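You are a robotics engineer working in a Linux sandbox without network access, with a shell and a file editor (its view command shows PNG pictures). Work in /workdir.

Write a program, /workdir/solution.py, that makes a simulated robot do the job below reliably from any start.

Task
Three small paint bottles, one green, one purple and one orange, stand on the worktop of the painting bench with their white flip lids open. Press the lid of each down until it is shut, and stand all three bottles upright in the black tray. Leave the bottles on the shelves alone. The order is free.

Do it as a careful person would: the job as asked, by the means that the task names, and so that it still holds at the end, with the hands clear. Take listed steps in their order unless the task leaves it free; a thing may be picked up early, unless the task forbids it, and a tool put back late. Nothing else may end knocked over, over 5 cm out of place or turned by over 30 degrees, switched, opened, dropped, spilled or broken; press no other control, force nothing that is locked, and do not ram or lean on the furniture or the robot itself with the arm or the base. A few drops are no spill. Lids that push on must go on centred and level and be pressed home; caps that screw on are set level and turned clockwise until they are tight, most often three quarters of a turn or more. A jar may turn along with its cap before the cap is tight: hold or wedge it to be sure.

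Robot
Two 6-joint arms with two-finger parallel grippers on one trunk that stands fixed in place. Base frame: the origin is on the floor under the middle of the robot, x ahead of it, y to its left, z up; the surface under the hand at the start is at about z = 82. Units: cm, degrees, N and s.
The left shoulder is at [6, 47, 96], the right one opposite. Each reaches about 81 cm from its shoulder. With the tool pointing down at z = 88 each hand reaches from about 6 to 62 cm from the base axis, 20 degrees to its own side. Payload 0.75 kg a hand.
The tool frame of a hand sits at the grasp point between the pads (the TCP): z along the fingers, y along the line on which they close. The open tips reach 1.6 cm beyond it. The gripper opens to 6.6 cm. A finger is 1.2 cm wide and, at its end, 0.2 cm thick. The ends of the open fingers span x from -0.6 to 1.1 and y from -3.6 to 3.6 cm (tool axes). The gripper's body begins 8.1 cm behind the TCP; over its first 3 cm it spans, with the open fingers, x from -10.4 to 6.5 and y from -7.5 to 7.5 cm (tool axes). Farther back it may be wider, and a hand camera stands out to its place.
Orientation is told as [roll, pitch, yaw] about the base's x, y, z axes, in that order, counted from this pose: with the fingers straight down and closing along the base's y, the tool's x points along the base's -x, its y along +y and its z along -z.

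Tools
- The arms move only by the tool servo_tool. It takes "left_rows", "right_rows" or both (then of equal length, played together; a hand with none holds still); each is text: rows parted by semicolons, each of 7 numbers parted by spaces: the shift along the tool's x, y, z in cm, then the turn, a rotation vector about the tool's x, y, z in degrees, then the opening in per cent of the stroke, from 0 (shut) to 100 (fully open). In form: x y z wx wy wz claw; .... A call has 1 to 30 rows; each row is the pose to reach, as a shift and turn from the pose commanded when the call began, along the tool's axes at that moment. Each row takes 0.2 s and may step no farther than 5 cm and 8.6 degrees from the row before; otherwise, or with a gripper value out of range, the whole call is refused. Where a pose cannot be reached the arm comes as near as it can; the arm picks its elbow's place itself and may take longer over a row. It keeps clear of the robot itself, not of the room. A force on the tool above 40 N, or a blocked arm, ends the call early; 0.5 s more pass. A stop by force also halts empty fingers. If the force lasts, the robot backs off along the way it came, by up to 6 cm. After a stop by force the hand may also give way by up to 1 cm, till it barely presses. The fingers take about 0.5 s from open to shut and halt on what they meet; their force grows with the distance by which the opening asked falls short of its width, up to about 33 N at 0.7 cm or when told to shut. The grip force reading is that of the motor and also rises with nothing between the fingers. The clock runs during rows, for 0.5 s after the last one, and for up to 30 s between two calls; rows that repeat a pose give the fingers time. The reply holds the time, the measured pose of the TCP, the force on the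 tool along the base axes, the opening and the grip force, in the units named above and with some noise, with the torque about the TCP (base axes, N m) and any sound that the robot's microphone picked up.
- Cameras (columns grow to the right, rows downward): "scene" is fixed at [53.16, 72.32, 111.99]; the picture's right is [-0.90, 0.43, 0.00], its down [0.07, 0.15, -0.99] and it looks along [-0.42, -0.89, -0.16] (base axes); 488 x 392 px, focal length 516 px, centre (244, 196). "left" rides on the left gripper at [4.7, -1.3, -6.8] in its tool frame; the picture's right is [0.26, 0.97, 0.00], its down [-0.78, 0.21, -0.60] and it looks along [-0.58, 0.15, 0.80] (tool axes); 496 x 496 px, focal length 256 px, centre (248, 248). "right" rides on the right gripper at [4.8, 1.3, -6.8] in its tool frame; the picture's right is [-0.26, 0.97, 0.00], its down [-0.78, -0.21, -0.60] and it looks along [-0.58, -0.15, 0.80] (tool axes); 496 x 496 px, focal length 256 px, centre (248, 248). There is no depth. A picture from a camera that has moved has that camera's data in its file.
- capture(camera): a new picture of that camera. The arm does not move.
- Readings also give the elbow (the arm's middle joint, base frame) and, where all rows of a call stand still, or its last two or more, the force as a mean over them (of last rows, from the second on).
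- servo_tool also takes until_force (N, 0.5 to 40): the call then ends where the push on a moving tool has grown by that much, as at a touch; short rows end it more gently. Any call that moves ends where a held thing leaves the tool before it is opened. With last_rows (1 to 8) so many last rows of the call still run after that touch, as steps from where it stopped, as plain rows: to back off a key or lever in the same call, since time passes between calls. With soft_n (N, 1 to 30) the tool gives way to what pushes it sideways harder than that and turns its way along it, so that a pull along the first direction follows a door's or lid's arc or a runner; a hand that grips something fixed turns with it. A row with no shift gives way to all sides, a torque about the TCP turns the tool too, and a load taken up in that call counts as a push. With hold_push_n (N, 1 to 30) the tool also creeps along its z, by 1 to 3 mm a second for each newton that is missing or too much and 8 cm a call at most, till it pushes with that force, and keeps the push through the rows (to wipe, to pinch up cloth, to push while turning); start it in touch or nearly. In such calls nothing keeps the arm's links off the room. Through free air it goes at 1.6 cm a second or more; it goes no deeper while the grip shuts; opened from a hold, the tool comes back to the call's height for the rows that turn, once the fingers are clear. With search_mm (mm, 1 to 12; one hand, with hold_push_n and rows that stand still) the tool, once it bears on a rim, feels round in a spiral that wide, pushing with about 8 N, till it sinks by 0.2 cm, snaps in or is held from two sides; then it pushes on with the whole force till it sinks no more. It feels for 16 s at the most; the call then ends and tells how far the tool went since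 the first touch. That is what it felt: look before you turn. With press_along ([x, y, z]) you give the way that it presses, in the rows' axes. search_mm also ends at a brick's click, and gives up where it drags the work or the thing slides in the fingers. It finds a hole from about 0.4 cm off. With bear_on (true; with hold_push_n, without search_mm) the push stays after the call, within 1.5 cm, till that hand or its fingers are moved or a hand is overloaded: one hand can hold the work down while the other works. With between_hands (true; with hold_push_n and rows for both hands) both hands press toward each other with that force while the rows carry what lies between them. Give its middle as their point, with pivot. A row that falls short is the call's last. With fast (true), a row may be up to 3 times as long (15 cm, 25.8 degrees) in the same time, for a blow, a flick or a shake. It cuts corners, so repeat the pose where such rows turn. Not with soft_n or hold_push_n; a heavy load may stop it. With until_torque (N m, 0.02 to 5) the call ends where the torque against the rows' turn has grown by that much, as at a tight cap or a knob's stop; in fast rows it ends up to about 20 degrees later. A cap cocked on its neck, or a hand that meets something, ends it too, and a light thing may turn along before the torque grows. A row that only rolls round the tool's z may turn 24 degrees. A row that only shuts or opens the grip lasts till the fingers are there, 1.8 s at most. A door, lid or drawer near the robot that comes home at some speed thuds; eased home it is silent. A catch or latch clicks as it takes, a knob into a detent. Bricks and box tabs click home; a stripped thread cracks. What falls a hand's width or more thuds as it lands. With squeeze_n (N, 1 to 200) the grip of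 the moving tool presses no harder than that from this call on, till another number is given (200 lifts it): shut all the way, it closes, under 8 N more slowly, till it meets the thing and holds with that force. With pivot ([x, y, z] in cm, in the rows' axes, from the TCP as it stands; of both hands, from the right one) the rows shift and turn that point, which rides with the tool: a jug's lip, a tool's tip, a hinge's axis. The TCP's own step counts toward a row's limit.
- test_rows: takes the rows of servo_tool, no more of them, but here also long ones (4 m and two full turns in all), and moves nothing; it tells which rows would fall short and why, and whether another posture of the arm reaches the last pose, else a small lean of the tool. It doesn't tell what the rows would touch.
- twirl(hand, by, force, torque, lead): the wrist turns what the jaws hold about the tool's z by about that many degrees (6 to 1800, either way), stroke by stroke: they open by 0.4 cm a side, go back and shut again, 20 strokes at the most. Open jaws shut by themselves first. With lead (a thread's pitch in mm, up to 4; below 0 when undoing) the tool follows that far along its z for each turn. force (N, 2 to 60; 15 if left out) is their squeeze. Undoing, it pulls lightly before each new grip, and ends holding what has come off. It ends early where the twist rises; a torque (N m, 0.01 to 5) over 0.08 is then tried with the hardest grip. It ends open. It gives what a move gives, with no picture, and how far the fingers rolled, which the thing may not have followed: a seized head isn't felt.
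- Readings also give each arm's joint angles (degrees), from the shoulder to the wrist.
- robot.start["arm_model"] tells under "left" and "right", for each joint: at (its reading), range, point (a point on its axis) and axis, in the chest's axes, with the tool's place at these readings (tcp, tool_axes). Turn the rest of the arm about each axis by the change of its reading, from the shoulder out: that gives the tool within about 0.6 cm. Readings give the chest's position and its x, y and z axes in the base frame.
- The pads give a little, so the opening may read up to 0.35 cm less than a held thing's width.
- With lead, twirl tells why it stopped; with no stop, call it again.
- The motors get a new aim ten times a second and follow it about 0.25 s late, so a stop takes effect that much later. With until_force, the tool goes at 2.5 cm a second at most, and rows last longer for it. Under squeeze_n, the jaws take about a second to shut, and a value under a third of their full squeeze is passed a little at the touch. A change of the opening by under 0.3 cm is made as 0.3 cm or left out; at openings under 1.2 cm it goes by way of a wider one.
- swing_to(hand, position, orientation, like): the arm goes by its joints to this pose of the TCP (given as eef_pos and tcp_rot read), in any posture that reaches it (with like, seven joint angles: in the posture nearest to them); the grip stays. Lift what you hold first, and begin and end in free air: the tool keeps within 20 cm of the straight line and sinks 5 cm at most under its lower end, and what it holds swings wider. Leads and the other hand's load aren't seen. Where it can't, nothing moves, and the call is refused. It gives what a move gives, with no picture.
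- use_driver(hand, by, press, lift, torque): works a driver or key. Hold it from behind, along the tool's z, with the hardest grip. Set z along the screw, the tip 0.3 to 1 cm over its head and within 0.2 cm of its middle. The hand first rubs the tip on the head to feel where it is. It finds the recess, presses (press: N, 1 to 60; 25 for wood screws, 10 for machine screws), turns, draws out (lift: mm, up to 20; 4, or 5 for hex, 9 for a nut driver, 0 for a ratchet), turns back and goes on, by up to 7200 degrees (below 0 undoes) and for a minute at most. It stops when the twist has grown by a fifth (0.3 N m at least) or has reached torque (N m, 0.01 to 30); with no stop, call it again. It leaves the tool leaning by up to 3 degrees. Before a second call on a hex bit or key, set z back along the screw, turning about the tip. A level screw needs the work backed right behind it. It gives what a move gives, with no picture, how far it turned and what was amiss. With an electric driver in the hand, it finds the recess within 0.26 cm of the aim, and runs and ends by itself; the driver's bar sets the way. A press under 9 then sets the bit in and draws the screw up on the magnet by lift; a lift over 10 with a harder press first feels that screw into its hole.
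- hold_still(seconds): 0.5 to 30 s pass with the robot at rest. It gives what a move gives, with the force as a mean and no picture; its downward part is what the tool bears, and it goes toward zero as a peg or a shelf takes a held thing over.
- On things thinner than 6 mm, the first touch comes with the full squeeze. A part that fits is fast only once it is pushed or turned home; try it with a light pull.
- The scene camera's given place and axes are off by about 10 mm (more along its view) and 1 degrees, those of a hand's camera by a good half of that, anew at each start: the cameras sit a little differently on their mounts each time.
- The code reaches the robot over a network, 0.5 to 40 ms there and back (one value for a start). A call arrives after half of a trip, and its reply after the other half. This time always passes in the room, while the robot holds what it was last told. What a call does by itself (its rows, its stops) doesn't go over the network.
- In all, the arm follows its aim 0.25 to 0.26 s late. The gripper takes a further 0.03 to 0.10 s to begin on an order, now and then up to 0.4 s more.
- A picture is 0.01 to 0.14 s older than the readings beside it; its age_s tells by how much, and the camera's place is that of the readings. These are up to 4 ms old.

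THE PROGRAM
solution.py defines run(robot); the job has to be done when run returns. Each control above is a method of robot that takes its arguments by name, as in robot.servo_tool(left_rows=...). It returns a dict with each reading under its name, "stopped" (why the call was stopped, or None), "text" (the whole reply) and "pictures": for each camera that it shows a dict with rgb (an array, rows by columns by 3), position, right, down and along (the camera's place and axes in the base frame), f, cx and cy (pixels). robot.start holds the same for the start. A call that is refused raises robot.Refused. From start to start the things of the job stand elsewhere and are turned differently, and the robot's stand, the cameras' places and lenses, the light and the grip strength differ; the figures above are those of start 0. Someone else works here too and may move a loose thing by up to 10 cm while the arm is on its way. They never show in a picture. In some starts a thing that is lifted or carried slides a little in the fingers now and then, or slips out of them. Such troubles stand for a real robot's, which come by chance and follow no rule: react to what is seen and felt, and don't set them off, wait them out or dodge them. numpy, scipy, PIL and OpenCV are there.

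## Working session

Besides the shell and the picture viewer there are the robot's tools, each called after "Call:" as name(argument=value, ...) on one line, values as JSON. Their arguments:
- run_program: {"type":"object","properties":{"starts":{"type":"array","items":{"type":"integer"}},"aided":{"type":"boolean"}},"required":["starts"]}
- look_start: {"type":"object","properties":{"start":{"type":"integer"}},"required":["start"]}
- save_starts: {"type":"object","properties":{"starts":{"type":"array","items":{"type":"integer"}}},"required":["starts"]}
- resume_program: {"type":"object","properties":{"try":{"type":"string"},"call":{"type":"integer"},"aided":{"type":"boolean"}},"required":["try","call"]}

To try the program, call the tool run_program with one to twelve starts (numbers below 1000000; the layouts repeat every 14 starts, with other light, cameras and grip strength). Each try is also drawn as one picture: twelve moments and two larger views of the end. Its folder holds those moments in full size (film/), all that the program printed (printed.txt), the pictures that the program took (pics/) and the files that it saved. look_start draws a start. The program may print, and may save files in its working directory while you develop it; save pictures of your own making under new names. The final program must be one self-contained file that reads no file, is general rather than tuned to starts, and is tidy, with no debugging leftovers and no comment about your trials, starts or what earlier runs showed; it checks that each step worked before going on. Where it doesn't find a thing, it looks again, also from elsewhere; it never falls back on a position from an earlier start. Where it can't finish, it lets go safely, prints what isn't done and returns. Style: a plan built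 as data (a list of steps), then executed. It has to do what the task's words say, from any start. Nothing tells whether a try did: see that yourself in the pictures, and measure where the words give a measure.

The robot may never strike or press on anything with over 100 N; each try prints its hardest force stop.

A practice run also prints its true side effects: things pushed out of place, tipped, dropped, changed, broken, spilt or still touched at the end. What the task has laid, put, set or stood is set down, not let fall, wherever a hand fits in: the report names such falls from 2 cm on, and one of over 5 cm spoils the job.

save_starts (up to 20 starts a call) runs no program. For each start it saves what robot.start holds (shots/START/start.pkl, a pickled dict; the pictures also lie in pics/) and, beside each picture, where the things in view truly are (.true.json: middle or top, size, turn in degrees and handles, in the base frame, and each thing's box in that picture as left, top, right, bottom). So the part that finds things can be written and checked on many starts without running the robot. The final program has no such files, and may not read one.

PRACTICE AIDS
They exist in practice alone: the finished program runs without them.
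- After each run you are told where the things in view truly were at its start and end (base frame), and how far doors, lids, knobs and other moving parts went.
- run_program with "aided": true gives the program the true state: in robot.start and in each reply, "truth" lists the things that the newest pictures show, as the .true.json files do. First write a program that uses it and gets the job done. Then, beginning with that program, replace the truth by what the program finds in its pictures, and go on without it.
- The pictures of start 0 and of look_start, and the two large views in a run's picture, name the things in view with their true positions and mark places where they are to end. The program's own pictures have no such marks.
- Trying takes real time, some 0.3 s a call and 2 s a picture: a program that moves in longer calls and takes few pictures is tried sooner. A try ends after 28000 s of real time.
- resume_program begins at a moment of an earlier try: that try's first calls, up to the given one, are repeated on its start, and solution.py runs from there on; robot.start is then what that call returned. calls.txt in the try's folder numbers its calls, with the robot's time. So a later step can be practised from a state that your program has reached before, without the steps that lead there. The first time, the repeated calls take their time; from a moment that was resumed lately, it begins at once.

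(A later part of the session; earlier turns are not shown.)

View /workdir/view/a.png

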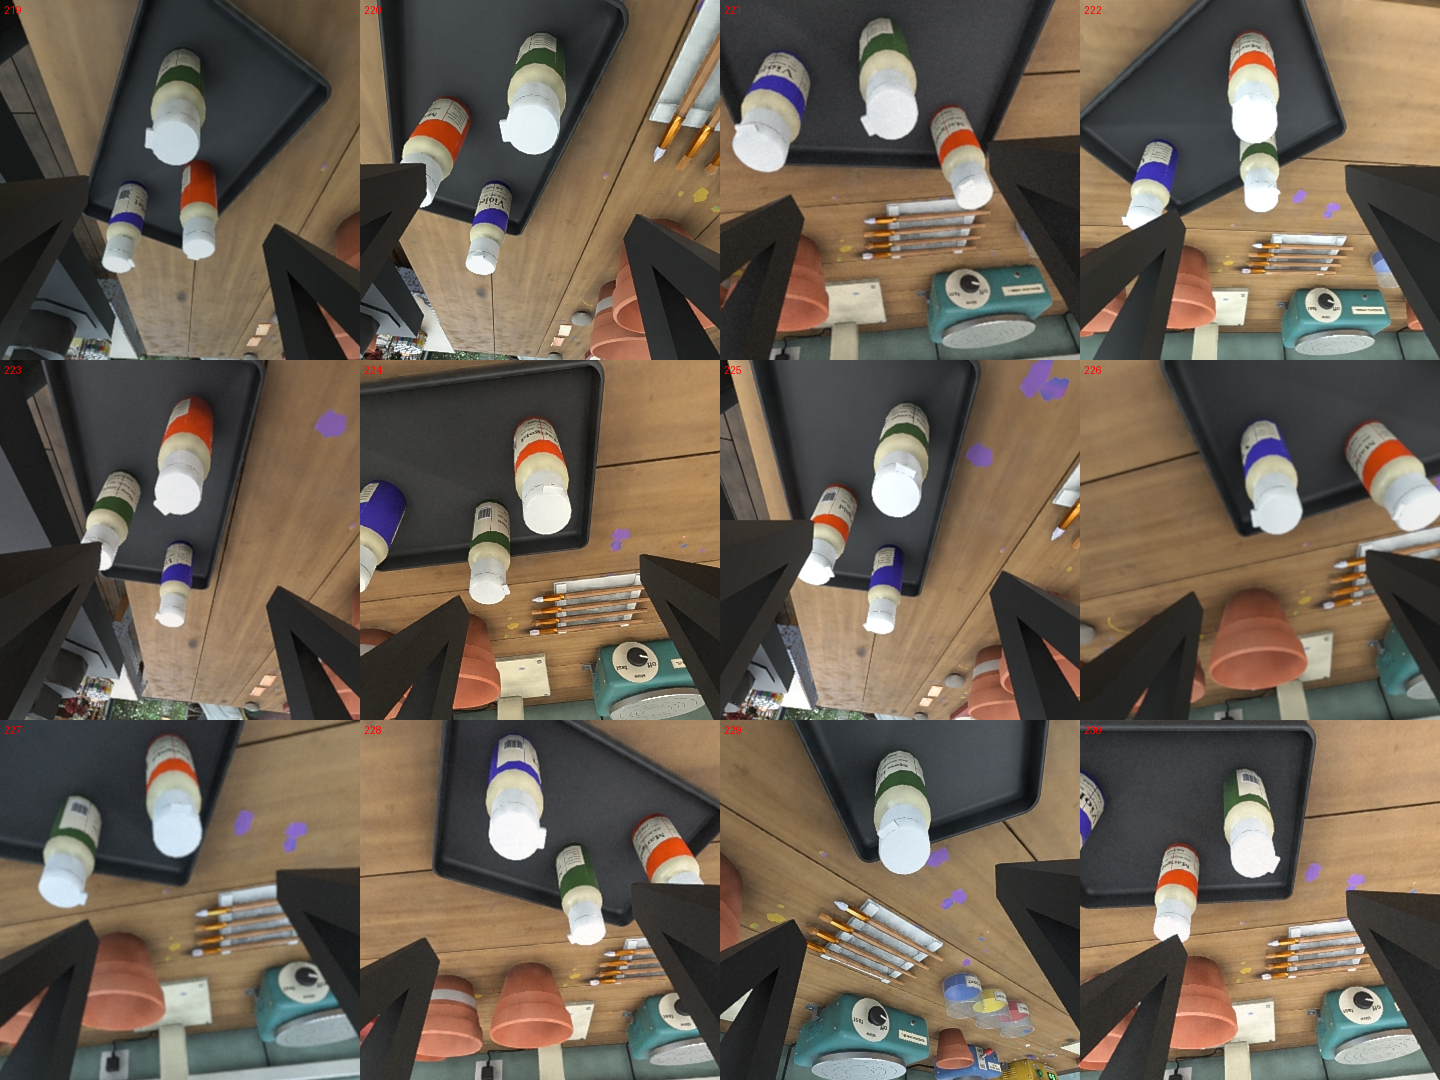

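View /workdir/runs/035_start229/film.png

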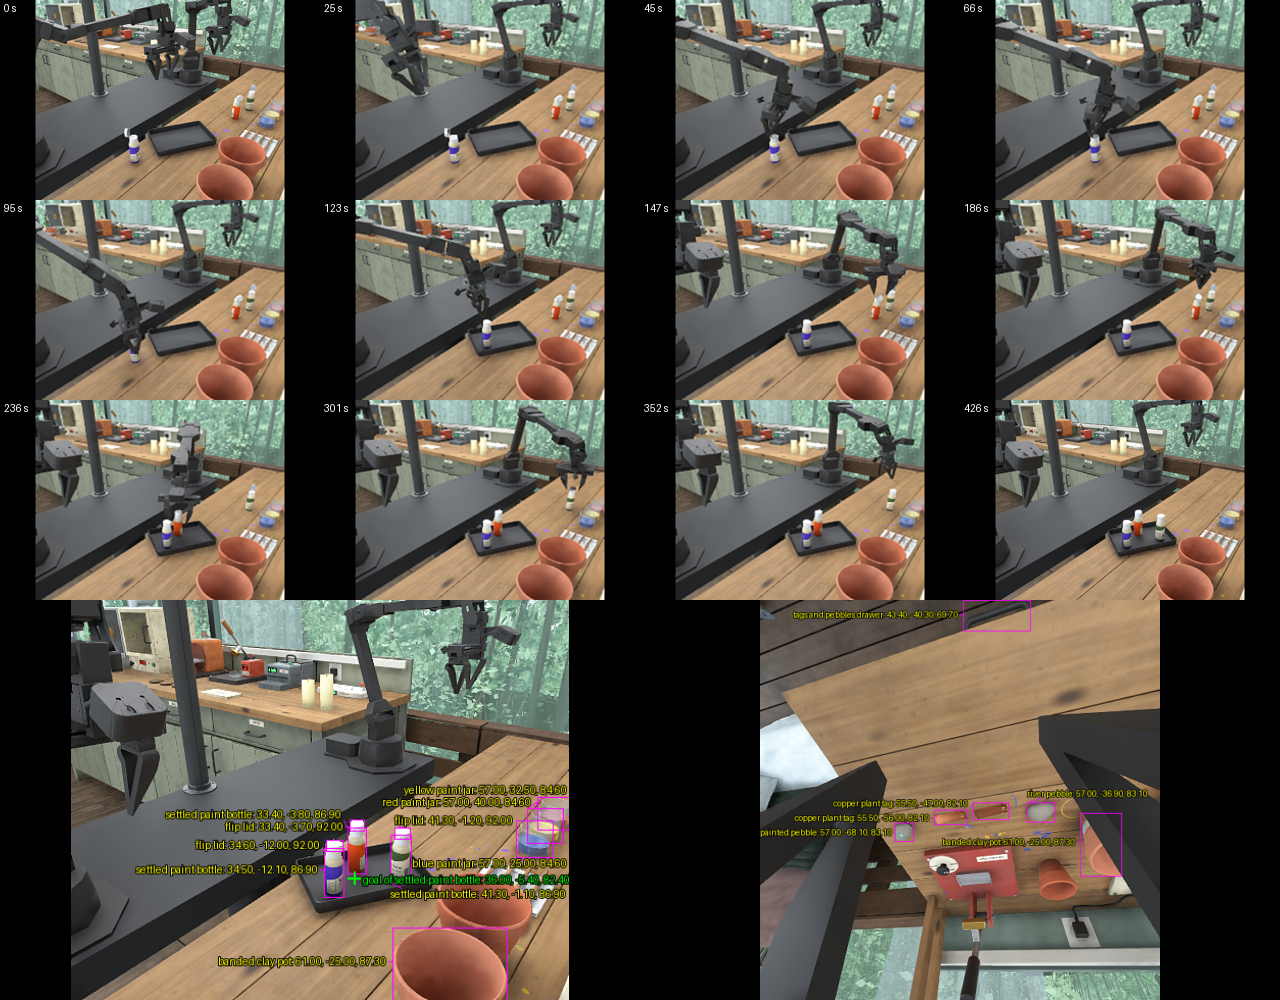

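```bash
cd /workdir; cmp solution.py runs/035_start230/solution.py && cmp solution.py runs/030_start200/solution.py && echo "same file as tried"; grep -H . runs/030_start*/printed.txt runs/035_start*/printed.txt
```

```text
same file as tried
runs/030_start207/printed.txt:put_in_tray: the purple bottle has slid in the fingers
runs/030_start209/printed.txt:put_in_tray: the green bottle is not where it was
runs/030_start209/printed.txt:put_in_tray: the orange bottle has slid in the fingers
runs/030_start209/printed.txt:put_in_tray: the orange bottle has slid in the fingers
runs/035_start229/printed.txt:put_in_tray: the green bottle has slid in the fingers
```

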